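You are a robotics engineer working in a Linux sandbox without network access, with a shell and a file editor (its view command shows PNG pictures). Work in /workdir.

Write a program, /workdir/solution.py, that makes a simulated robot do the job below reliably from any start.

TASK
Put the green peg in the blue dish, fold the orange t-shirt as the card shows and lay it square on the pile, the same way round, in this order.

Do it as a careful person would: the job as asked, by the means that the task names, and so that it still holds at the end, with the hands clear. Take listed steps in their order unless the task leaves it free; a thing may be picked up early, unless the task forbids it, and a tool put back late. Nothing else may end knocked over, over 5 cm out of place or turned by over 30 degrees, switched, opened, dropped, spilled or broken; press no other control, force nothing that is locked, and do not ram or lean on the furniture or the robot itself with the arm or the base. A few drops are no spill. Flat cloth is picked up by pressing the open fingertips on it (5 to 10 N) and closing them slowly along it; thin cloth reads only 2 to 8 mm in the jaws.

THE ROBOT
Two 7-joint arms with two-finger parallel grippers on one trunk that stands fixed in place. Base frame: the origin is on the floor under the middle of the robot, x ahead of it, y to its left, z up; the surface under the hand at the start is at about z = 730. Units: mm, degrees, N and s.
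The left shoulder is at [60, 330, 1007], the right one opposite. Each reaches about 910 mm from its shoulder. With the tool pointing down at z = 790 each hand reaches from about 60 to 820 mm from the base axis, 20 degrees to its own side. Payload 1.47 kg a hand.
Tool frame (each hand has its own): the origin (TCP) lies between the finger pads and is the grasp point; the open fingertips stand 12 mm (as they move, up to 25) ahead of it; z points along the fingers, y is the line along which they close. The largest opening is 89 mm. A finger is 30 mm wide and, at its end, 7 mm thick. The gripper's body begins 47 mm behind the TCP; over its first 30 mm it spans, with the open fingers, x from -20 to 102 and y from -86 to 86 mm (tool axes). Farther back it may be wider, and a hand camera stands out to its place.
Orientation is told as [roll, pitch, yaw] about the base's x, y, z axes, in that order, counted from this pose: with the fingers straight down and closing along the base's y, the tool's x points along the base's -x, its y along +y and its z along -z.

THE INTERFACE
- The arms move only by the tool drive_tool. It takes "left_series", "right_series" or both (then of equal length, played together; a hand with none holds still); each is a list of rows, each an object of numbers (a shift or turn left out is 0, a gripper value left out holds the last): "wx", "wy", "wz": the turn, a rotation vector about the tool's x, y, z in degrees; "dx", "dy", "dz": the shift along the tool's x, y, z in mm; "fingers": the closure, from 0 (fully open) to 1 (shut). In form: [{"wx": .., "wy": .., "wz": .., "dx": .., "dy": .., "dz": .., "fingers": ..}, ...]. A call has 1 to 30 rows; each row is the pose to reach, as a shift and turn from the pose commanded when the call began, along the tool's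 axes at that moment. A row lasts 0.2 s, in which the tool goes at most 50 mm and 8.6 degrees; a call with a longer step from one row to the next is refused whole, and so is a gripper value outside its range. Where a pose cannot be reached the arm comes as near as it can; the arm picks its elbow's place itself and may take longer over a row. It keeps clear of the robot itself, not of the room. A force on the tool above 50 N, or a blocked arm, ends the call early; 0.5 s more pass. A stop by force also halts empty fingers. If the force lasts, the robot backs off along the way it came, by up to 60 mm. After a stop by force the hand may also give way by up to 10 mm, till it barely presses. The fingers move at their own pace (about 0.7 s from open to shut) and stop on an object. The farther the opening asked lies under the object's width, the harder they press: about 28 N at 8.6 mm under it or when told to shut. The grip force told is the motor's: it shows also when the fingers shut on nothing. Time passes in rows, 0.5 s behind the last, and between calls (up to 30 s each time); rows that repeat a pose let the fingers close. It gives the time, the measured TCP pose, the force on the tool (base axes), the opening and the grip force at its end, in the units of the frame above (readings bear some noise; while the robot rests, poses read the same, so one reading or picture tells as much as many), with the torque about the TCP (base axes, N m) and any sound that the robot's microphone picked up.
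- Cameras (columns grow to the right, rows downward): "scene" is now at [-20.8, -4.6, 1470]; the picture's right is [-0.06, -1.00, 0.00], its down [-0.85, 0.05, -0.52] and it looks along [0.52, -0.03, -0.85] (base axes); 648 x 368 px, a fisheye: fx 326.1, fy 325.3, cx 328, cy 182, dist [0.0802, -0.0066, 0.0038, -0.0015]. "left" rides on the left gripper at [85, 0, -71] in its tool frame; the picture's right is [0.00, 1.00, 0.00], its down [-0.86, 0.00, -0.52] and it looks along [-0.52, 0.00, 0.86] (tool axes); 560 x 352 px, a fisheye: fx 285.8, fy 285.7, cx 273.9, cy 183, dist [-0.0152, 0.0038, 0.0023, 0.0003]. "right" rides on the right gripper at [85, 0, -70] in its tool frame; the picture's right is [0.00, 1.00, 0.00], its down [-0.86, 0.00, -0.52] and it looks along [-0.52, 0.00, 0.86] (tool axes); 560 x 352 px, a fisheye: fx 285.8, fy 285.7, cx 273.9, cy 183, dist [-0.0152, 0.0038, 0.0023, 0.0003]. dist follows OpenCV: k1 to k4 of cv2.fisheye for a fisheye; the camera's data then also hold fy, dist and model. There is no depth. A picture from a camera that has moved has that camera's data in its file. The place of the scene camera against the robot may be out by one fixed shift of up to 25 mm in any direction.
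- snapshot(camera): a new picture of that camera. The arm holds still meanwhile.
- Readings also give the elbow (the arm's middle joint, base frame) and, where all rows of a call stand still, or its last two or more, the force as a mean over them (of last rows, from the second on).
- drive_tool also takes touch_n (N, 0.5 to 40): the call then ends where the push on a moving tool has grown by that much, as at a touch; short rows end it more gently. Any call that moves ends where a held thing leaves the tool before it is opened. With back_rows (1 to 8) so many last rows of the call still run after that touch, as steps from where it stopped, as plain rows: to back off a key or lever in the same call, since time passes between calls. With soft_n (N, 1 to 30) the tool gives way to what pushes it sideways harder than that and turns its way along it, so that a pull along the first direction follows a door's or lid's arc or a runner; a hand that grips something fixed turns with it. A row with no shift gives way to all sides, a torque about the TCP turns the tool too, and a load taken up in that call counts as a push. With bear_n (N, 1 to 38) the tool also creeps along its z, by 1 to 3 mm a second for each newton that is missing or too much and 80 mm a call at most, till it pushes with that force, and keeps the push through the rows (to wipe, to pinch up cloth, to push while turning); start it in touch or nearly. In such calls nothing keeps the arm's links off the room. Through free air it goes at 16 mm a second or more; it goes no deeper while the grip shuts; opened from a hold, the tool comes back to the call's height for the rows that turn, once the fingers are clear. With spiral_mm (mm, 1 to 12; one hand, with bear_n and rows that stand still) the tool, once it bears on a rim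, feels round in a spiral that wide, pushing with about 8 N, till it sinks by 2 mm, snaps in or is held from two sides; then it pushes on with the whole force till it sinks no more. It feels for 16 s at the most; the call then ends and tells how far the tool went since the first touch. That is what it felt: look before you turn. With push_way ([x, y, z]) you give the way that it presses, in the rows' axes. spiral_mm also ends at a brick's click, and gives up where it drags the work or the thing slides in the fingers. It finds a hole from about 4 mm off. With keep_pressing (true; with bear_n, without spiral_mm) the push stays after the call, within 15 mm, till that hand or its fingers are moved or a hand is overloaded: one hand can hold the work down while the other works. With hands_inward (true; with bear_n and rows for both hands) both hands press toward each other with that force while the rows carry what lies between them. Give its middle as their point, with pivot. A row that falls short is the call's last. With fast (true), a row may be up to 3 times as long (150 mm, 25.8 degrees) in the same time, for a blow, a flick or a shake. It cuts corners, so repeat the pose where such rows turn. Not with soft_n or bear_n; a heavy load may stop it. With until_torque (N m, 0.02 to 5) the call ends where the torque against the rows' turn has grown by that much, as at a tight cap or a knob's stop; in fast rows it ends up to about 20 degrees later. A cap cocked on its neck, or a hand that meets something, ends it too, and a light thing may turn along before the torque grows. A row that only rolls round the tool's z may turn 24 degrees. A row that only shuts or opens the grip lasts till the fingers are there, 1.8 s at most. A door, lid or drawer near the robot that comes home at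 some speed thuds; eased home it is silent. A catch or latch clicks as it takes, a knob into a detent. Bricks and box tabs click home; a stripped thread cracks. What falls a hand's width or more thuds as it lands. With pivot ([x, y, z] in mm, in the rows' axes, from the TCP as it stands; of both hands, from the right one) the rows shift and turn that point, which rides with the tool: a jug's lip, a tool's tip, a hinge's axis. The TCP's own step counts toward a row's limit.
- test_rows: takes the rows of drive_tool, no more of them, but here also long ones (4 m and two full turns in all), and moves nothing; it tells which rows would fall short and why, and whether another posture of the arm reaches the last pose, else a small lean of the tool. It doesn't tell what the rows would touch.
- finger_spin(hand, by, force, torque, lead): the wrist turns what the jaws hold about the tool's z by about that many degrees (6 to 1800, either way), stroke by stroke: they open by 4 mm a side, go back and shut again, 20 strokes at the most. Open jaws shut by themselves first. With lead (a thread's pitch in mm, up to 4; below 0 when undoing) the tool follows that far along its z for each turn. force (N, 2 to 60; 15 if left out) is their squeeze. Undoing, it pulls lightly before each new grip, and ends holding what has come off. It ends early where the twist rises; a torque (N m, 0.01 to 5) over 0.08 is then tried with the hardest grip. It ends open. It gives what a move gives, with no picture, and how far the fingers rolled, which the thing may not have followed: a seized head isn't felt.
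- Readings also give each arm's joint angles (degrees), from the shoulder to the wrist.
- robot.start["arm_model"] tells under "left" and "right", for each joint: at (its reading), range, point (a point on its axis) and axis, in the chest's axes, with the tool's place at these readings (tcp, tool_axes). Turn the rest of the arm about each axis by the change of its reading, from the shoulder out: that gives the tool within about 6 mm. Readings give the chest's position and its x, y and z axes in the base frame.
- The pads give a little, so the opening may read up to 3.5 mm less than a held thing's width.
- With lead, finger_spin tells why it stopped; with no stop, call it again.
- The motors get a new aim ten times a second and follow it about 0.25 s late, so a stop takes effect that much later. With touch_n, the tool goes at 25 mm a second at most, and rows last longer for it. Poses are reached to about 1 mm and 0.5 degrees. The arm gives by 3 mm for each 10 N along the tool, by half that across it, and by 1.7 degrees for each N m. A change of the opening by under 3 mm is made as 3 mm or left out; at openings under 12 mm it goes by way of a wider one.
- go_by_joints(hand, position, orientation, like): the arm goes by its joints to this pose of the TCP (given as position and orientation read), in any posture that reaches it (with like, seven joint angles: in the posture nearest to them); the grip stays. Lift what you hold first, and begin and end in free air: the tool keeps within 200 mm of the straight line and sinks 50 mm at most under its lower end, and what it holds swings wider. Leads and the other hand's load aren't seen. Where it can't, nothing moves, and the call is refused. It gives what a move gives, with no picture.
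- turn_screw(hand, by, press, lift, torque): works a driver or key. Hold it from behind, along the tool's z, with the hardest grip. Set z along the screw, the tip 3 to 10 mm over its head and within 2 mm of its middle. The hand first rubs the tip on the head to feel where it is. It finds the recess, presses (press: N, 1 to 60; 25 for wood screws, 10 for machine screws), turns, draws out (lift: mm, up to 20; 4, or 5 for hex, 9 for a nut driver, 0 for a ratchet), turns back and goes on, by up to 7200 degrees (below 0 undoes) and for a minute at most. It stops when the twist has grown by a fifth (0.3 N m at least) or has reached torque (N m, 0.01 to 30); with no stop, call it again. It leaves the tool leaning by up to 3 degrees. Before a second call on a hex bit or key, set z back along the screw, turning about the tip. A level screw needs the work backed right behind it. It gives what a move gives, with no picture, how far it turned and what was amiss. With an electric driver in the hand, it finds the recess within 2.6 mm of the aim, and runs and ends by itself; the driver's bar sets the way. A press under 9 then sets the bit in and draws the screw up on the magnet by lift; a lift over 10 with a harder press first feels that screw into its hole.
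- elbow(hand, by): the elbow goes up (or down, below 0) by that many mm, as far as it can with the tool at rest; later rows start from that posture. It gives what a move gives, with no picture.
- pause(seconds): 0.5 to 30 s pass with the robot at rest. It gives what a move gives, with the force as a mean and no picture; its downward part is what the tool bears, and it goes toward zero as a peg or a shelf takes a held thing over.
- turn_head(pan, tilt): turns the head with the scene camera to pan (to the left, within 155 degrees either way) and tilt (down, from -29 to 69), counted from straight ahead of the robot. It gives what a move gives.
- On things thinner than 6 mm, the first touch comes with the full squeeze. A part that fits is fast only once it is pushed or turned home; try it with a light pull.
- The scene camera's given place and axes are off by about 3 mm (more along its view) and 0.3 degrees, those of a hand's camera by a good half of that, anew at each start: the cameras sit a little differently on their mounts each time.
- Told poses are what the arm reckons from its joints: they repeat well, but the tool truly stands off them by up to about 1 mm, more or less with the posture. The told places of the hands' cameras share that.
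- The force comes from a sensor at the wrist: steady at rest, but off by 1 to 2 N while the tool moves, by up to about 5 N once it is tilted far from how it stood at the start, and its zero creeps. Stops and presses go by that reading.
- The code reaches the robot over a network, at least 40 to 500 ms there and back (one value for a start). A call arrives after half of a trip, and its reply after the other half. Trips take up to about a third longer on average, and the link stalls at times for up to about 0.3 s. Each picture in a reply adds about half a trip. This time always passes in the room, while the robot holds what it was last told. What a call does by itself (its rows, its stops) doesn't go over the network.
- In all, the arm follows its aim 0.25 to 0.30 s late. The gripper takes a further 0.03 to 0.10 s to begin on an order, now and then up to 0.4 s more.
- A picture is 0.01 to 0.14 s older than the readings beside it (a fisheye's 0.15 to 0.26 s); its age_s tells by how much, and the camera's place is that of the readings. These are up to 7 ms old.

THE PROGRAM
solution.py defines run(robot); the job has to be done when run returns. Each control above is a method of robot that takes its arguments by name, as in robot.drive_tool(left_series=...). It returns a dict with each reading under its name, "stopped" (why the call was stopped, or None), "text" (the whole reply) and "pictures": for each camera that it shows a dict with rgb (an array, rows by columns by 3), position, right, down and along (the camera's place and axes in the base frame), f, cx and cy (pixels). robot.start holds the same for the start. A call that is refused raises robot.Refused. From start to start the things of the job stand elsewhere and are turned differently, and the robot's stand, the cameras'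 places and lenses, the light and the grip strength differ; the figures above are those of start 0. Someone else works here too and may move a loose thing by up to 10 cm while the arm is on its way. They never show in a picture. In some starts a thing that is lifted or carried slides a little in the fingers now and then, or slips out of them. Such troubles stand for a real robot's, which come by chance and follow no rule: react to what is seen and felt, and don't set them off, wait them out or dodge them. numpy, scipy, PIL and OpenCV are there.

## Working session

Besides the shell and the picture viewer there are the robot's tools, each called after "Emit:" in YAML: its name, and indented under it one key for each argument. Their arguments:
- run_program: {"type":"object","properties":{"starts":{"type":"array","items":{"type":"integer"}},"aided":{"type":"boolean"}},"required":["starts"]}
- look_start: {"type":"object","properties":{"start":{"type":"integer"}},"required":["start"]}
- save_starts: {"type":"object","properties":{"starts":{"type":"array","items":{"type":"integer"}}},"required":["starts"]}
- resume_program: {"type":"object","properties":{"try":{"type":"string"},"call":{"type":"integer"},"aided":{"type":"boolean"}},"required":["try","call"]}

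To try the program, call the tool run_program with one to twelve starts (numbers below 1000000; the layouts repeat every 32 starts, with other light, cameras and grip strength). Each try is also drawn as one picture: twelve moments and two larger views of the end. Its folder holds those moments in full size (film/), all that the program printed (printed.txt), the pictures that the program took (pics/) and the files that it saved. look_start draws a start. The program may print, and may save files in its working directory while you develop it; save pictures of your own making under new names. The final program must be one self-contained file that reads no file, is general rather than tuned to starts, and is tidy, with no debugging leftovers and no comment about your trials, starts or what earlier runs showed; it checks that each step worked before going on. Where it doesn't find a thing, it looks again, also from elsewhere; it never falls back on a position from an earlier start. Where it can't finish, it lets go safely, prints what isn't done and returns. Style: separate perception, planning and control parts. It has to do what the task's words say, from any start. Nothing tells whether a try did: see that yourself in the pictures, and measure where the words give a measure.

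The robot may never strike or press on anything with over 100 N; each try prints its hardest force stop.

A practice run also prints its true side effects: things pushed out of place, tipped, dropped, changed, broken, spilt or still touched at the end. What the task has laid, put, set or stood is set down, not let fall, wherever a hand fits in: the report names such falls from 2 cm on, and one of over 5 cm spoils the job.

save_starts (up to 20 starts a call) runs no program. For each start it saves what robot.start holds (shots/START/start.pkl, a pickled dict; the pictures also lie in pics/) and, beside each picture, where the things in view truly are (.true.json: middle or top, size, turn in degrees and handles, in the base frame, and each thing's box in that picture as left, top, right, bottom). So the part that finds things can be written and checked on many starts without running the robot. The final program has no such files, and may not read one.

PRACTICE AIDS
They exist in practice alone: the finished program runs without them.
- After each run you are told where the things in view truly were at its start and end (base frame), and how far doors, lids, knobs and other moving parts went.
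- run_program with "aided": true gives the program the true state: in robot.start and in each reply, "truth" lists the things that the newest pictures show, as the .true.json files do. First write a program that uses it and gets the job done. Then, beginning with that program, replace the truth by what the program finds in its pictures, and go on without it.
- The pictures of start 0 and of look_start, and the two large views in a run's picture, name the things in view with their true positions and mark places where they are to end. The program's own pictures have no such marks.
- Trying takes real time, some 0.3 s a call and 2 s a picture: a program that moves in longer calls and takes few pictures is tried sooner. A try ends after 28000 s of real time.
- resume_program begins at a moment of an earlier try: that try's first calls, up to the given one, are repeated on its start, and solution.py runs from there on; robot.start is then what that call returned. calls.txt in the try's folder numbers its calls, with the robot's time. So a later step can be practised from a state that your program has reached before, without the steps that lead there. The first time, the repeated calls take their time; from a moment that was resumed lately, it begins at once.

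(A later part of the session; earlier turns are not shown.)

```bash
cd /workdir && cat src/c_planning.py src/d_control.py
```

```text
# ------------------------------------------------------------------ planning

PINCH_MARGIN = 5.0
HAND_SPREAD = 64.0


@dataclass(frozen=True)
class Pose:
    """A hand: where its fingertips are, its yaw, its opening, and how its fingers lean in x and y."""
    tip: np.ndarray
    yaw: float
    opening: float = FULL_OPENING
    lean: tuple = (0.0, 0.0)

    @property
    def axes(self):
        lean = Rotation.from_rotvec([self.lean[1], -self.lean[0], 0], degrees=True)
        return (lean * Rotation.from_euler("z", self.yaw, degrees=True)).as_matrix() @ TOOL_DOWN

    @property
    def tcp(self):
        return self.tip - TIP_AHEAD * self.axes[:, 2]

    def moved(self, level=(0.0, 0.0), up=0.0, **changes):
        return replace(self, tip=self.tip + [*level, up], **changes)

    def at_height(self, z):
        return self.moved(up=z - self.tip[2])

    def towards(self, goal, share):
        return Pose(self.tip + share * (goal.tip - self.tip), self.yaw + share * (goal.yaw - self.yaw),
                    goal.opening, self.lean + share * np.subtract(goal.lean, self.lean))

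    def rows_to(self, goal, stride):
        """How many rows the way to the goal takes."""
        tilt = np.linalg.norm(np.subtract(goal.lean, self.lean))
        shift = np.linalg.norm(goal.tip - self.tip) + TIP_AHEAD * np.radians(tilt)
        return max(1, int(np.ceil(max(shift / stride, np.hypot(goal.yaw - self.yaw, tilt) / 7.8))))


def pose_at(point, z, yaw, opening=FULL_OPENING, lean=(0.0, 0.0)):
    return Pose(np.array([*point, z]), yaw, opening, lean)


class Reach:
    """What an arm can reach with its elbow up."""

    def __init__(self, start, hand):
        model = start["arm_model"][hand]
        points = np.array(model["point"])
        self.side = SIDE[hand]
        self.shoulder = start["chest position"] + points[0] @ np.array(start["chest axes"])
        self.span = np.linalg.norm(points[3] - points[0]) + np.linalg.norm(points[5] - points[3])
        wrist = np.array(model["tool_axes"]) @ (points[5] - model["tcp"])
        self.wrist_back, self.wrist_aside = -wrist[2], np.hypot(wrist[0], wrist[1])

    def wrist_distance(self, pose):
        along = pose.axes[:, 2]
        way = pose.tcp - self.wrist_back * along - self.shoulder
        return np.hypot(way @ along, np.linalg.norm(np.cross(way, along)) - self.wrist_aside)

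    def reaches(self, pose, cramped=False):
        """Near the shoulder the elbow swings aside, which is allowed only where the move may be cramped."""
        return self.span / (5.5 if cramped else 3) <= self.wrist_distance(pose) <= self.span - 12

    def leaned(self, pose, cramped=False):
        """The pose, with the fingers leaning from or to the shoulder as far as reaching it takes."""
        way = unit(heading(pose.tip - self.shoulder)) * np.sign(self.wrist_distance(pose) - self.span / 2)
        for lean in range(50):
            candidate = replace(pose, lean=pose.lean + lean * way)
            if self.reaches(candidate, cramped):
                return candidate
        raise Trouble(f"the place {pose.tip.round()} is out of reach")

    def posture(self, pose):
        bearing = heading(pose.tip - self.shoulder)
        return [-self.side * bearing, 20.0, 0.0, 100.0, 0.0, 60.0, wrap(self.side * (pose.yaw - bearing) - 180)]


def viewing_pose(spot, height, yaw):
    """Puts the hand's camera over a spot, which then lies amid the part of the picture free of fingers."""
    pose = pose_at(spot, TABLE + height, yaw, lean=-19 * unit(yaw))
    return replace(pose, tip=pose.tip - pose.axes @ CAMERA_FROM_TIP)


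@dataclass(frozen=True)
class Grip:
    """A pinch on an edge of the cloth. One finger stays on the cloth and the other scoops the edge up.

    The scoop is how much lower that finger stands; depth is the way from the edge to its crease.
    """
    edge: np.ndarray
    inward: float
    yaw: float
    opening: float
    scoop: float
    depth: float = 0.0

    @property
    def inset(self):
        """How far inside the edge the cloth will leave the fingertips."""
        return self.opening - PINCH_MARGIN

    def landing(self):
        way = unit(self.inward)
        return pose_at(self.edge + (self.inset - self.opening / 2) * way, TABLE + 2 + self.scoop, self.yaw,
                       self.opening, np.degrees(self.scoop / (self.opening + 7)) * way)

    def closing(self):
        """The hand shifts a row ahead of the fingers, which start late."""
        openings = [self.opening] * 2 + list(np.linspace(self.opening, 12, 6)) + [0.0, 0.0]
        return [self.landing().moved((self.opening - max(ahead, 3)) / 2 * unit(self.inward), opening=opening)
                for opening, ahead in zip(openings, openings[1:] + [0.0])]


def side_grips(shirt, side, width):
    """Grips on what lies beyond that width from the other side: the sleeve's tip and the hem's corner.

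    The hand on that side takes the sleeve. The depths allow for the round of the crease.
    """
    near, far = HANDS[::int(side)]
    inward = shirt.direction(-side) - 90 * side
    grips = {}
    for hand, (u, v), turn, allowance in ((near, shirt.sleeve_tip(side), 180 * side, -8),
                                          (far, (22, shirt.side_at(side, 22)), 0, 7)):
        beyond = side * (v - shirt.side_at(-side, u)) - width
        if beyond + allowance > 34:
            grips[hand] = Grip(shirt.point(u, v), inward, shirt.angle + turn, 32.0, 1.5, beyond + allowance)
    return grips


def shift_into_reach(shirt, reach):
    """How far the shirt has to go to the left for the left hand to reach its right hem corner."""
    corner = pose_at(shirt.point(22, shirt.side_at(-1, 22) + 11), TABLE + 3, shirt.angle, lean=2 * shirt.v)
    return next((shift for shift in range(0, 200, 2) if reach.reaches(corner.moved(shift * shirt.v))), 0)


def hem_grips(strip):
    inward = strip.direction(1, -1)
    return {hand: Grip(strip.point(0, side * HAND_SPREAD), inward, inward + 270 * side, 37.0, 5.0,
                       strip.shoulder() / 2 - 1) for hand, side in SIDE.items()}


def carrying_grips(packet):
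    """Both hands on the fold. A packet is the folded shirt's box, with u towards the fold."""
    return {hand: Grip(packet.point(packet.length / 2, side * HAND_SPREAD), packet.angle + 180,
                       packet.angle + 270 * side, 37.0, 6.0) for hand, side in SIDE.items()}


def set_on_edges(grips, edges):
    """The grips on the edges as seen from close by. Their bites make up for a slanting edge."""
    outward = {hand: (grip.edge - edges[hand]) @ unit(grip.inward) for hand, grip in grips.items()}
    extra = {hand: out - np.mean(list(outward.values())) for hand, out in outward.items()}
    return {hand: replace(grip, edge=edges[hand], opening=grip.opening + extra[hand], depth=grip.depth + extra[hand])
            for hand, grip in grips.items()}


def fold_path(start, grip, end_height, end_lean):
    """The arc that turns the held cloth over its crease."""
    way, radius = unit(grip.inward), grip.depth - grip.inset
    path = []
    for share in np.arange(2, 15) / 14:
        angle = np.pi * share
        z = TABLE + 3 + 0.85 * radius * np.sin(angle) + (end_height - 3) * min(1.0, 3 * share)
        lean = -end_lean * np.clip((share - 0.3) / 0.6, 0, 1) * way
        path.append(pose_at(start.tip[:2] + radius * (1 - np.cos(angle)) * way, z, start.yaw, 0.0, lean))
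    return path


def wiping_path(start, away):
    """Opens the fingers a little and wipes a thin edge flat while leaving it."""
    return [start.moved(out * away, up, opening=18.0)
            for out, up in ((0, 0), (0, 0), (12, 0), (26, 2), (36, 14), (36, 50))]


def leaving_path(start, away):
    """Frees the thick edge of the folded shirt and rises over it, so that the shirt isn't drawn along."""
    return [start.moved(out * away, up, opening=32.0)
            for out, up in ((0, 0), (5, 0), (10, 0), (12, 8), (24, 18), (34, 30), (34, 60))]


def turning_path(start, packet):
    """Spins the packet under the fingertips till its fold points ahead, and slides it to where both hands reach it."""
    way = np.array([490.0, max(packet.origin[1], -215.0)]) - packet.origin
    turn = 20 - packet.angle
    return [start.moved(slid * way, yaw=start.yaw + spun * turn) for slid, spun in ((0.6, 0.3), (1.0, 1.0))]


def lifting_path(start, grip, height):
    """Raises the fold over the far end of the shirt, which hardly slides until it hangs."""
    rise = height - start.tip[2]
    return [start.moved(130 * (1 - np.cos(angle)) * unit(grip.inward),
                        rise * np.sin(angle) * (0.6 + 0.4 * np.sin(angle)), lean=(0.0, 0.0))
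            for angle in np.radians(np.arange(10, 91, 10))]


def way_back(lift, pose):
    """The lift in reverse, from the height that the hand has come to."""
    return [lift[0], *(step for step in lift[1:] if step.tip[2] < pose.tip[2] + 10)][::-1]


def over_pile(pile, hand, u, z):
    """A carrying hand's pose; the right wrist is at its limit when the pile is turned far clockwise."""
    yaw = max(pile.angle, -10.0) - 270 if hand == "right" else pile.angle + 270
    lean = np.interp(u, (-80, 20), (5, 15)) * pile.u
    return pose_at(pile.point(u, SIDE[hand] * HAND_SPREAD), z, yaw, 0.0, lean)


def laying_path(pile, top, hand, hanging, end):
    """Lowers the shirt's free end behind the pile, then draws the shirt over the pile's far edge."""
    behind = pile.length / 2 + 28
    return [over_pile(pile, hand, u, top + z) for u, z in
            ((behind, hanging - 15), (behind - 50, hanging - 40), (20, 105), (end + 35, 34), (end, 26))]


def squaring_path(start, shirt, pile):
    """Slides the laid shirt onto the pile's place; the cloth gives a little before it follows."""
    way, turn = pile.origin - shirt.origin, wrap(pile.angle - shirt.angle)
    return [start.moved(way + min(12.0, np.linalg.norm(way)) * unit(heading(way)),
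                        yaw=start.yaw + turn + np.clip(turn, -5, 5))]


def smoothing_path(start, pile):
    """A short stroke towards the collar."""
    return [start.moved(10 * pile.u), start.moved(14 * pile.u, 25), start.moved(14 * pile.u, 45)]


def patting_path(pile, top, side):
    """Pats one side in with shut fingers, just above the pile's top; the cloth springs back part of the way."""
    return [pose_at(pile.point(u, side * (pile.width / 2 + out)), top + 9, pile.angle + 180, 0.0, -6 * side * pile.v)
            for u in (20, 55, 90) for out in (36, 1, 36)]


def peg_route(start, dish, pile):
    """Poses by which the peg gets over the dish, lengthwise, without passing over the pile."""
    def clear(route):
        return all(pile.inset(np.linspace(a, b, 30)[4:-4]).max() < -35 for a, b in zip(route, route[1:]))

    def length(route):
        return np.linalg.norm(np.diff(route, axis=0), axis=1).sum()

    corners = list(replace(pile, length=pile.length + 100, width=pile.width + 100).corners())
    routes = [[start.tip[:2], *via, dish.origin] for count in range(3) for via in permutations(corners, count)]
    best = min(routes, key=lambda route: (not clear(route), length(route)))
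    yaws = [start.yaw] * (len(best) - 1) + [wrap(dish.angle, 90, 180)]
    return [pose_at(place, start.tip[2], yaw, 0.0) for place, yaw in zip(best, yaws)]


# ------------------------------------------------------------------- control

class Arms:
    """Moves the hands along lists of poses and keeps track of where they are."""

    def __init__(self, robot):
        self.robot, self.reading = robot, robot.start
        self.reach = {hand: Reach(robot.start, hand) for hand in HANDS}
        self.pose = {hand: self.measured(hand, 140 * SIDE[hand]) for hand in HANDS}

    def command(self, control, **arguments):
        try:
            self.reading = getattr(self.robot, control)(**arguments)
        except self.robot.Refused as refusal:
            raise Trouble(f"a move was refused: {refusal}") from refusal

    def opening(self, hand):
        return self.reading[f"{hand}_opening"]

    def measured(self, hand, near_yaw):
        axes = Rotation.from_euler("xyz", self.reading[f"{hand}_orientation"], degrees=True).as_matrix() @ TOOL_DOWN
        along = axes[:, 2]
        lean = np.degrees(np.arctan2(np.hypot(*along[:2]), -along[2])) * unit(heading(along))
        upright = Rotation.from_rotvec([-lean[1], lean[0], 0], degrees=True).apply(-axes[:, 0])
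        return Pose(self.reading[f"{hand}_position"] + TIP_AHEAD * along, wrap(heading(upright), near_yaw),
                    self.opening(hand), lean)

    def rows(self, hand, path):
        origin, axes = self.pose[hand].tcp, self.pose[hand].axes
        return [dict(zip(("dx", "dy", "dz", "wx", "wy", "wz", "fingers"), map(float, (
            *(axes.T @ (pose.tcp - origin)), *Rotation.from_matrix(axes.T @ pose.axes).as_rotvec(degrees=True),
            np.clip(1 - pose.opening / FULL_OPENING, 0, 1))))) for pose in path]

    def note_arrival(self, hand, goal):
        """Keeps the goal as the hand's pose if it is there, else what is measured."""
        actual = self.measured(hand, (goal.yaw + self.pose[hand].yaw) / 2)
        there = np.linalg.norm(actual.tip - goal.tip) < 1.5 and np.abs(actual.axes - goal.axes).max() < 0.02
        self.pose[hand] = goal if there else replace(actual, opening=goal.opening)

    def follow(self, paths, stride=45.0, cramped=False, **options):
        """Takes the hands through their poses in step. Tells whether a touch ended the move."""
        last, steps = dict(self.pose), {hand: [] for hand in paths}
        for goals in zip(*paths.values()):
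            goals = {hand: self.reach[hand].leaned(goal, cramped) for hand, goal in zip(paths, goals)}
            count = max(last[hand].rows_to(goal, stride) for hand, goal in goals.items())
            for hand, goal in goals.items():
                steps[hand] += [last[hand].towards(goal, k / count) for k in range(1, count + 1)]
            last.update(goals)
        for first in range(0, len(steps[hand]), 30):
            part = {hand: path[first:first + 30] for hand, path in steps.items()}
            series = {f"{hand}_series": self.rows(hand, path) for hand, path in part.items()}
            self.command("drive_tool", **series, **options)
            for hand, path in part.items():
                self.note_arrival(hand, path[-1])
            if self.reading["stopped"] and "touch_n" in options:
                return True
            if self.reading["stopped"] or "out of reach" in self.reading["text"]:
                raise Trouble(f"a move was cut short: {self.reading['stopped'] or 'out of reach'}")
        return False

    def move(self, hand, *path, **options):
        return self.follow({hand: path}, **options)

    def travel(self, hand, goal):
        """Goes to a pose by way of a safe height, with the elbow up. It crosses under the other arm low."""
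        if self.pose[hand].tip[2] < SAFE_HEIGHT - 10:
            self.move(hand, replace(self.pose[hand].at_height(SAFE_HEIGHT), lean=(0.0, 0.0)))
        reach, side = self.reach[hand], SIDE[hand]
        entry = goal.moved((0.0, side * max(0.0, -100 - side * goal.tip[1])))
        above = reach.leaned(entry.at_height(max(goal.tip[2], SAFE_HEIGHT)))
        orientation = Rotation.from_matrix(above.axes @ TOOL_DOWN).as_euler("xyz", degrees=True)
        self.command("go_by_joints", hand=hand, position=above.tcp.tolist(), orientation=orientation.tolist(),
                     like=reach.posture(above))
        self.pose[hand] = replace(above, opening=self.pose[hand].opening)
        self.note_arrival(hand, self.pose[hand])
        if self.reading["stopped"]:
            raise Trouble(f"a move was cut short: {self.reading['stopped']}")
        self.move(hand, entry, goal)

    def withdraw(self, hands=HANDS):
        """Takes the hands up and out to their own sides."""
        paths = {}
        for hand in hands:
            pose, side = self.pose[hand], SIDE[hand]
            rest = pose_at((430.0, 380.0 * side), SAFE_HEIGHT + 70, side * np.clip(side * pose.yaw, 45, 300))
            paths[hand] = [pose.at_height(max(pose.tip[2], TABLE + 80)), rest]
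        self.follow(paths)

    def picture(self, hand):
        self.command("pause", seconds=0.6)
        pose = self.measured(hand, 0.0)
        return {**self.robot.snapshot(camera=hand)["pictures"][hand], "tool": (pose.tcp, pose.axes, pose.opening)}

    def touch_cloth(self, hand, place, floor, yaw):
        """Lowers the open fingers onto the folded shirt, which lies at that height."""
        self.travel(hand, pose_at(place, floor + 32, yaw))
        if not self.move(hand, pose_at(place, floor - 12, yaw), stride=3, cramped=True, touch_n=2):
            raise Trouble("the fingers did not feel the folded shirt")
        return self.pose[hand]

    def pinch(self, grips):
        """Pinches the cloth and lifts it a little."""
        self.follow({hand: [grip.landing().moved(up=30), grip.landing()] for hand, grip in grips.items()}, cramped=True)
        self.follow({hand: grip.closing() for hand, grip in grips.items()}, cramped=True, bear_n=6)
        self.follow({hand: [self.pose[hand].moved(up=16)] for hand in grips}, cramped=True)

    def hold(self, hands, thickness=1.0):
        return all(self.opening(hand) > thickness for hand in hands)

    def set_down(self, hands):
        """Lowers the hands till they or what they hold touch down."""
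        for stride, height in ((45.0, TABLE + 26), (2.5, TABLE + 2)):
            paths = {hand: [self.pose[hand].at_height(min(height, self.pose[hand].tip[2]))] for hand in hands}
            if self.follow(paths, stride, cramped=True, touch_n=4):
                return

    def let_go(self, hands):
        """Opens the fingers where they are and lifts them clear."""
        opened = {hand: self.pose[hand].moved(opening=max(self.opening(hand) + 15, 30.0)) for hand in hands}
        self.follow({hand: [pose, pose, pose, pose.moved(up=60)] for hand, pose in opened.items()}, cramped=True)

    def free_hands(self):
        """Sets down whatever the hands hold and takes them out of the way."""
        shut = [hand for hand in HANDS if self.pose[hand].opening == 0]
        holding = [hand for hand in shut if self.hold([hand])]
        if holding:
            self.set_down(holding)
        if shut:
            self.let_go(shut)
        self.withdraw()
```

```bash
cd /workdir && cat src/e_job.py src/f_run.py; cat dev/build.py dev/ed.py dev/f.py dev/k.sh
```

```text
# ----------------------------------------------------------------------- job

class Job:
    """The steps of the job. Each looks, does what is left to do, and looks again."""

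    SEARCH_SPOTS = ((420.0, 200.0), (420.0, 60.0), (540.0, 150.0), (380.0, 350.0))

    def __init__(self, robot):
        self.arms = Arms(robot)
        self.pile = self.pile_top = self.dish = None
        self.cloth_middle = self.shirt = self.packet = None
        self.fold_angle = 0.0
        self.laid = False

    def repeat(self, look, act, tries=4):
        """Acts on what a look shows is left to do, till a look shows that nothing is."""
        for _ in range(tries):
            todo, reason = look(), "a look shows that the step did not work"
            if not todo:
                return
            try:
                act(todo)
            except Trouble as trouble:
                reason = str(trouble)
                self.arms.free_hands()
        if look():
            raise Trouble(reason)

    # Looking

    def view(self, hand, spot, height, yaw, opening=FULL_OPENING):
        self.arms.travel(hand, replace(viewing_pose(spot, height, yaw), opening=opening))
        return self.arms.picture(hand)

    def search(self, name, hand, find, z, first=()):
        """Looks from one place after another till the thing is found."""
        for spot in [*first, *(np.array(self.SEARCH_SPOTS) * [1, SIDE[hand]])]:
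            found = find(search_view(self.view(hand, spot, 500, 0.0), z))
            if found is not None:
                return found
        raise Trouble(f"the {name} was not found")

    def locate_pile(self):
        """Measures the pile's top from right above it, and its height from two places."""
        self.arms.withdraw(["right"])
        for _ in range(3):
            known = self.pile or self.search("pile", "left", find_pile, TABLE + 40)
            above = self.view("left", known.origin, 380, known.angle + 90)
            if self.pile_top is None:
                self.pile_top = top_height(above, self.view("left", known.point(90, 0), 380, known.angle + 90), known)
            self.pile = find_pile(TopView(above, known.origin, 240, self.pile_top - 3))
            if self.pile is not None and np.linalg.norm(self.pile.origin - known.origin) < 30:
                return
        raise Trouble("the pile could not be measured")

    def dish_without_peg(self):
        """The dish, unless the peg lies in it."""
        for _ in range(3):
            known = self.dish or self.search("dish", "left", find_dish, DISH_RIM, [(560.0, self.pile.origin[1])])
            picture = self.view("left", known.origin, 300, known.angle % 180)
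            self.dish = find_dish(TopView(picture, known.origin, 220, DISH_RIM))
            if self.dish is not None and np.linalg.norm(self.dish.origin - known.origin) < 30:
                peg = find_peg(TopView(picture, known.origin, 220, TABLE + 17), self.pile)
                return None if peg is not None and self.dish.inset(peg.corners()).min() > 0 else self.dish
        raise Trouble("the dish could not be measured")

    def cloth_outline(self, z, height, yaw, offset=(0.0, 0.0), opening=FULL_OPENING):
        """The outline of the shirt on the table, seen from above its middle, wherever that has got to."""
        for _ in range(4):
            spot = self.cloth_middle
            if spot is None:
                spot = middle_of(self.search("orange shirt", "right", lambda view: find_cloth(view, self.pile, 0.7), z))
            picture = self.view("right", spot + offset, height, yaw, opening)
            outline = find_cloth(TopView(picture, spot, 400, z), self.pile)
            self.cloth_middle = None if outline is None else middle_of(outline)
            if outline is not None and np.linalg.norm(self.cloth_middle - spot) < 50:
                return outline
        raise Trouble("the orange shirt could not be measured")

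    def locate_shirt(self):
        angle = self.shirt.angle if self.shirt else 0.0
        self.shirt = measure_shirt(self.cloth_outline(TABLE + 4, 490, angle, -50 * unit(angle), 14.0), angle)
        return self.shirt

    def locate_packet(self):
        outline = self.cloth_outline(TABLE + 16, 330, wrap(self.fold_angle, period=180) - 90)
        self.packet = squared_box(outline, self.fold_angle)
        self.fold_angle = self.packet.angle
        if max(abs(self.packet.length - FOLDED_LENGTH), abs(self.packet.width - FOLDED_WIDTH)) > 2 * NEAT_WITHIN:
            raise Trouble(f"the folded shirt measures {self.packet.width:.0f} x {self.packet.length:.0f} mm")
        return self.packet

    def locate_laid_shirt(self):
        picture = self.view("left", self.pile.origin, 380, self.pile.angle + 90)
        shirt = find_laid_shirt(TopView(picture, self.pile.origin, 240, self.pile_top + 20), self.pile)
        if shirt is None or abs(wrap(shirt.angle - self.pile.angle)) > 45:
            raise Trouble("the shirt is not seen on the pile with its front up and its collar the right way")
        return shirt

    # The peg

    def put_peg_in_dish(self):
        self.locate_pile()
        self.repeat(self.dish_without_peg, lambda dish: self.carry_peg(self.take_peg(), dish), tries=6)
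        self.arms.withdraw(["left"])

    def take_peg(self):
        """Hovers over the peg till it is seen right under the hand and grips its middle. Gives the height under it."""
        arms = self.arms
        peg = self.search("peg", "left", lambda view: find_peg(view, self.pile), TABLE + 10)
        for _ in range(4):
            floor = self.pile_top if self.pile.inset(peg.origin) > 0 else TABLE
            hover = pose_at(peg.origin, floor + 95, wrap(peg.angle, 60, 180), 42.0)
            arms.travel("left", hover)
            aim, peg = peg, find_peg(TopView(arms.picture("left"), peg.origin, 160, floor + 12), self.pile)
            if peg is None:
                raise Trouble("the peg is not where it was seen")
            if np.linalg.norm(peg.origin - aim.origin) < 10:
                break
        grip = pose_at(peg.origin, floor + 4, wrap(peg.angle, hover.yaw, 180), 42.0)
        arms.move("left", grip.moved(up=50), grip.moved(up=28))
        arms.move("left", grip, touch_n=8)
        if arms.pose["left"].tip[2] > floor + 14:
            raise Trouble("the fingers met something beside the peg")
        arms.move("left", replace(arms.pose["left"], opening=0.0))
        if not 10 < arms.opening("left") < 32:
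            raise Trouble("the peg could not be gripped")
        return floor

    def carry_peg(self, floor, dish):
        """Carries the peg low and sets it into the dish; if that has moved, it goes back where it lay."""
        arms = self.arms
        route = peg_route(arms.pose["left"].at_height(max(floor + 20, DISH_RIM + 21)), dish, self.pile)
        arms.move("left", *route, stride=25)
        if not dish_is_at(TopView(arms.picture("left"), dish.origin, 110, DISH_RIM), dish):
            arms.move("left", *route[::-1], stride=25)
        arms.set_down(["left"])
        arms.let_go(["left"])

    # The shirt

    def take(self, grips, thickness=1.0):
        """Sets the grips by a close look at their edges, pinches, and feels that each hand holds the cloth."""
        arms = self.arms
        arms.withdraw()
        for hand, grip in grips.items():
            arms.travel(hand, grip.landing().moved(up=95))
        edges = {hand: find_edge(arms.picture(hand), self.pile, grip.edge, grip.inward) for hand, grip in grips.items()}
        if any(edge is None or np.linalg.norm(edge - grips[hand].edge) > 14 for hand, edge in edges.items()):
            raise Trouble("the cloth is not where it was seen")
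        grips = set_on_edges(grips, edges)
        arms.pinch(grips)
        if not arms.hold(grips, thickness):
            raise Trouble("the cloth could not be gripped")
        return grips

    def turn_over(self, grips, end_height, end_lean):
        """Folds the held cloth over; if a hand loses it, the other one still ends the fold."""
        arms = self.arms
        paths = {hand: fold_path(arms.pose[hand], grip, end_height, end_lean) for hand, grip in grips.items()}
        try:
            arms.follow(paths, stride=48)
        except Trouble:
            if arms.hold(grips):
                raise
            arms.follow({hand: path[-1:] for hand, path in paths.items()}, stride=25)
        arms.follow({hand: wiping_path(arms.pose[hand], unit(grip.inward)) for hand, grip in grips.items()})
        arms.withdraw()

    def fold_sides(self):
        width = (self.locate_shirt().width() + FOLDED_WIDTH) / 2
        self.repeat(lambda: side_grips(self.locate_shirt(), 1, width), self.fold_left_side)
        self.repeat(lambda: side_grips(self.locate_shirt(), -1, FOLDED_WIDTH + 3),
                    lambda grips: self.turn_over(self.take(grips), 22, 20))

    def fold_left_side(self, grips):
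        """First draws the shirt as far to the left as the left hand needs it for the other side's corner."""
        arms = self.arms
        shift = shift_into_reach(self.shirt, arms.reach["left"])
        grips = self.take(grips)
        if shift > 0 and len(grips) == 2:
            lifts = {"left": 45.0, "right": 15.0}
            arms.follow({hand: [arms.pose[hand].moved(shift * self.shirt.v, lifts[hand])] for hand in grips}, stride=16)
            grips = {hand: replace(grip, depth=grip.depth - lifts[hand] / 9) for hand, grip in grips.items()}
        self.turn_over(grips, 16, 12)

    def fold_in_half(self):
        def look():
            outline = self.cloth_outline(TABLE + 4, 370, self.shirt.angle - 90)
            if np.ptp(outline @ self.shirt.u) < 1.5 * FOLDED_LENGTH:
                return None
            self.shirt = measure_shirt(outline, self.shirt.angle)
            return hem_grips(self.shirt)

        self.repeat(look, lambda grips: self.turn_over(self.take(grips), 24, 0))
        self.fold_angle = self.shirt.angle - 180

    def turn_round(self):
        """Turns the packet so that its collar will point the same way as the pile's once it is turned over."""
        def spin(packet):
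            arms = self.arms
            start = arms.touch_cloth("right", packet.origin, TABLE, packet.angle - 90)
            try:
                arms.move("right", *turning_path(start, packet), bear_n=4)
            finally:
                self.fold_angle, self.cloth_middle = arms.pose["right"].yaw + 85, arms.pose["right"].tip[:2]

        self.repeat(lambda: self.packet if self.locate_packet().angle < -10 else None, spin)

    def lay_on_pile(self):
        def look():
            if self.laid:
                return None
            self.locate_pile()
            self.arms.withdraw(["left"])
            return carrying_grips(self.locate_packet())

        self.repeat(look, self.carry_packet)

    def carry_packet(self, grips):
        arms = self.arms
        grips = self.take(grips, thickness=5.2)
        hanging = self.packet.length - np.mean([grip.inset for grip in grips.values()])
        height = self.pile_top + hanging + 35
        lifts = {hand: [arms.pose[hand], *lifting_path(arms.pose[hand], grip, height)] for hand, grip in grips.items()}
        try:
            arms.follow(lifts, stride=30)
            self.hang_behind_pile(height)
        except Trouble:
            arms.follow({hand: way_back(path, arms.pose[hand]) for hand, path in lifts.items()}, stride=25)
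            raise
        end = self.packet.length / 2 - hanging - 5
        arms.follow({hand: laying_path(self.pile, self.pile_top, hand, hanging, end) for hand in HANDS},
                    stride=18, cramped=True)
        self.laid = True
        arms.follow({hand: leaving_path(arms.pose[hand], -self.pile.u) for hand in HANDS}, cramped=True)
        arms.withdraw()

    def hang_behind_pile(self, height):
        """Brings the hanging shirt behind the pile, and follows the pile if that has been moved."""
        arms = self.arms
        for _ in range(2):
            known = self.pile
            arms.follow({hand: [over_pile(known, hand, known.length / 2 + 28, height)] for hand in HANDS}, stride=28)
            seen = pile_beside_shirt(TopView(arms.picture("left"), known.origin, 240, self.pile_top - 3), known)
            if np.linalg.norm(seen.origin - known.origin) < 15:
                break
            self.pile = seen
        if not arms.hold(HANDS):
            raise Trouble("the folded shirt has slipped from a hand")

    def tidy(self):
        """Slides the laid shirt square, strokes its top smooth and pats its sides in."""
        arms, pile = self.arms, self.pile
        aim = replace(pile, origin=pile.point(-3, 0))
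        for _ in range(3):
            shirt = self.locate_laid_shirt()
            if np.linalg.norm(shirt.origin - aim.origin) < 6 and abs(wrap(shirt.angle - aim.angle)) < 2.5:
                break
            start = arms.touch_cloth("left", shirt.origin, self.pile_top, pile.angle + 90)
            arms.move("left", *squaring_path(start, shirt, aim), stride=4, cramped=True, bear_n=4)
        for u in (-25, 35):
            start = arms.touch_cloth("left", pile.point(u, 0), self.pile_top, pile.angle + 180)
            arms.move("left", *smoothing_path(start, pile), stride=5, cramped=True)
        for side in (1, -1):
            first, *pats = patting_path(pile, self.pile_top, side)
            arms.travel("left", first.moved(up=50))
            arms.move("left", first, cramped=True)
            arms.move("left", *pats, stride=12, cramped=True)

    def check_result(self):
        shirt = self.locate_laid_shirt()
        off = np.abs(self.pile.local(shirt.corners()) - self.pile.local(self.pile.corners())).max()
        if off > NEAT_WITHIN:
            raise Trouble(f"the shirt lies {off:.0f} mm off the pile's edges")
        if self.dish_without_peg():
            raise Trouble("the peg is no longer in the dish")
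        self.arms.withdraw()


def run(robot):
    job = Job(robot)
    steps = [("the peg in the dish", job.put_peg_in_dish),
             ("the shirt's sides folded in", job.fold_sides),
             ("the shirt folded in half", job.fold_in_half),
             ("the shirt turned round", job.turn_round),
             ("the shirt laid on the pile", job.lay_on_pile),
             ("the shirt smoothed and squared", job.tidy),
             ("a neat result", job.check_result)]
    for index, (_, step) in enumerate(steps):
        try:
            step()
        except Trouble as trouble:
            with suppress(Trouble):
                job.arms.free_hands()
            print(f"Stopped: {trouble}. Not done: {', '.join(name for name, _ in steps[index:])}.")
            return
    print("Done: the peg is in the dish and the folded shirt lies on the pile.")
import sys,glob,re
src=''.join(open(f).read() for f in sorted(glob.glob('/workdir/src/[a-e]_*.py')))
if len(sys.argv)>1:
    lib=open('/workdir/dev/lib1.py').read()
    d=open('/workdir/dev/devtools.py').read()
    d=d.replace('__IDS__',re.search(r'^IDS = (.*)$',lib,re.M)[1]).replace('__MODEL__',re.search(r'^MODEL = (.*)$',lib,re.M)[1])
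    src+=d+open(sys.argv[1]).read()
else: src+=open('/workdir/src/f_run.py').read()
open('/workdir/solution.py','w').write(src); compile(src,'solution.py','exec'); print(len(src.split('\n')),'lines')
def sub(f,a,b):
    p='/workdir/'+f; s=open(p).read()
    assert s.count(a)==1,(f,s.count(a),a[:60])
    open(p,'w').write(s.replace(a,b))
def cut(f,a,b,new):
    """replace from the start of a up to (not including) b; b=None: to the end"""
    p='/workdir/'+f; s=open(p).read()
    i=s.index(a); j=len(s) if b is None else s.index(b,i+1)
    open(p,'w').write(s[:i]+new+s[j:])
# final-state numbers and sheet
exec(open('/workdir/dev/off.py').read())
import re,os
tiles=[]
for d in sorted(sum([glob.glob('/workdir/runs/'+a+'*') for a in sys.argv[1].split(',')],[]),key=lambda d:(d.split('_')[0],int(re.search(r'start(\d+)',d)[1]))):
    log=open(d+'/log.txt').read(); name=os.path.basename(d)
    if re.search(r'^TROUBLE',log,re.M): print(name,'TROUBLE'); continue
    m=re.search(r"'folded t-shirt': \(\[([-\d.]+), ([-\d.]+), [\d.]+\], ([-\d.]+)\)",log)
    true=Box(np.array([float(m[1]),float(m[2])]),float(m[3])+90,229,189)
    L=sorted(glob.glob(d+'/pics/*left.png')); top=load(L[-2])
    v=TopView(top,true.origin,160,787,cell=.75)
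    h=np.median(v.hue[v.warm()&(true.inset(v.xy)>20)])
    blob=v.blobs(v.coloured(0,h+11,.36),15000,1e5)[0]; out=v.outline(blob); loc=true.local(out)
    b=squared_box(out,true.angle); bl=b.local(out)
    e=[loc[:,0].min()+114.5,loc[:,0].max()-114.5,loc[:,1].max()-94.5,loc[:,1].min()+94.5]
    w=[np.polyval(edge_line(bl,-90,90,s),[-85,85])*s for s in (1,-1)]
    tz=re.findall(r'top_(\d+)',log)[-1]; nk=true.local(np.array(eval(re.findall(r'neck(\[[^\]]*\])',log)[-1])[:2],float))
    pk=re.findall(r'squared_box Box \S+ \S+ a(\S+) (\d+x\d+)',log[log.find('===== turn_round'):])
    print(f"{name:12} near{e[0]:+4.0f} far{e[1]:+4.0f} left{e[2]:+4.0f} right{e[3]:+4.0f} size {b.length:.0f}x{b.width:.0f} wn{w[0][0]+w[1][0]:.0f} wf{w[0][1]+w[1][1]:.0f} off{np.round(true.local(b.origin))} da{b.angle-true.angle:+.1f} out{-b.inset(out).min():.0f} top{tz} neck{np.round(nk)} pk{[p[1] for p in pk[:2]]}")
    im=draw(v,None,true); c=im.shape[0]/2
    im=cv2.warpAffine(im,cv2.getRotationMatrix2D((c,c),-true.angle,1),im.shape[:2])[int(c)-185:int(c)+185,int(c)-160:int(c)+160]
    s=cv2.rotate(cv2.imread(L[-1]),cv2.ROTATE_180)[90:200,170:390]
    t=np.vstack([im,cv2.resize(s,(320,160),interpolation=cv2.INTER_CUBIC)]).copy(); cv2.putText(t,name,(3,14),0,.5,(255,255,0),1); tiles.append(t)
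n=int(os.environ.get('C',4))
while len(tiles)%n: tiles.append(tiles[0]*0)
cv2.imwrite('/workdir/dev/m1.png',np.vstack([np.hstack(tiles[i:i+n]) for i in range(0,len(tiles),n)]))
#!/bin/bash
# key lines of a run's log
for d in /workdir/runs/$1*; do echo "## $(basename $d)"; sed -n "/${2:-===== fold_sides}/,\$p" $d/log.txt | grep "measure_shirt\|squared_box\|TROUBLE\|REFUSED\|reach\|stop${3:+\\|$3}" | sed 's/ w=[0-9]*//; s/   > //; s/measure_shirt //; s/squared_box //' | cut -c1-${4:-200}; done
```

```bash
cd /workdir && sed -i 's/s == 32/s == 0/; s/s == 34/s == 2/; s/s == 35/s == 3/; s/s == 37/s == 5/; s/s == 38/s == 6/; s/s == 40/s == 8/; s/s == 41/s == 9/' dev/x12.py && tail -12 dev/x12.py && python3 dev/build.py dev/x12.py
```

```text
run1 = run
def run(robot):
    s = start_id(robot)
    if s == 0:
        lie('search', 3, (60, -70)); lie('dish_without_peg', 1, (-10, 70), 'dish'); lie('locate_shirt', 2, (-30, -50), 'shirt'); lie('locate_pile', 2, (40, -60), 'pile')
    if s == 2: slip('carry_peg', 1, ['left'], 0.4); slip('carry_packet', 1, ['right'], 1.0)
    if s == 3: slip('turn_over', 1, ['right'], 0.5)
    if s == 5: slip('turn_over', 1, ['left'], 0.4)
    if s == 6: slip('turn_over', 2, ['right'], 0.55)
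    if s == 8: slip('turn_over', 3, ['left'], 0.5)
    if s == 9: slip('turn_over', 3, ['left', 'right'], 0.3); slip('carry_packet', 1, ['left', 'right'], 0.3)
    run1(robot)
1155 lines
```

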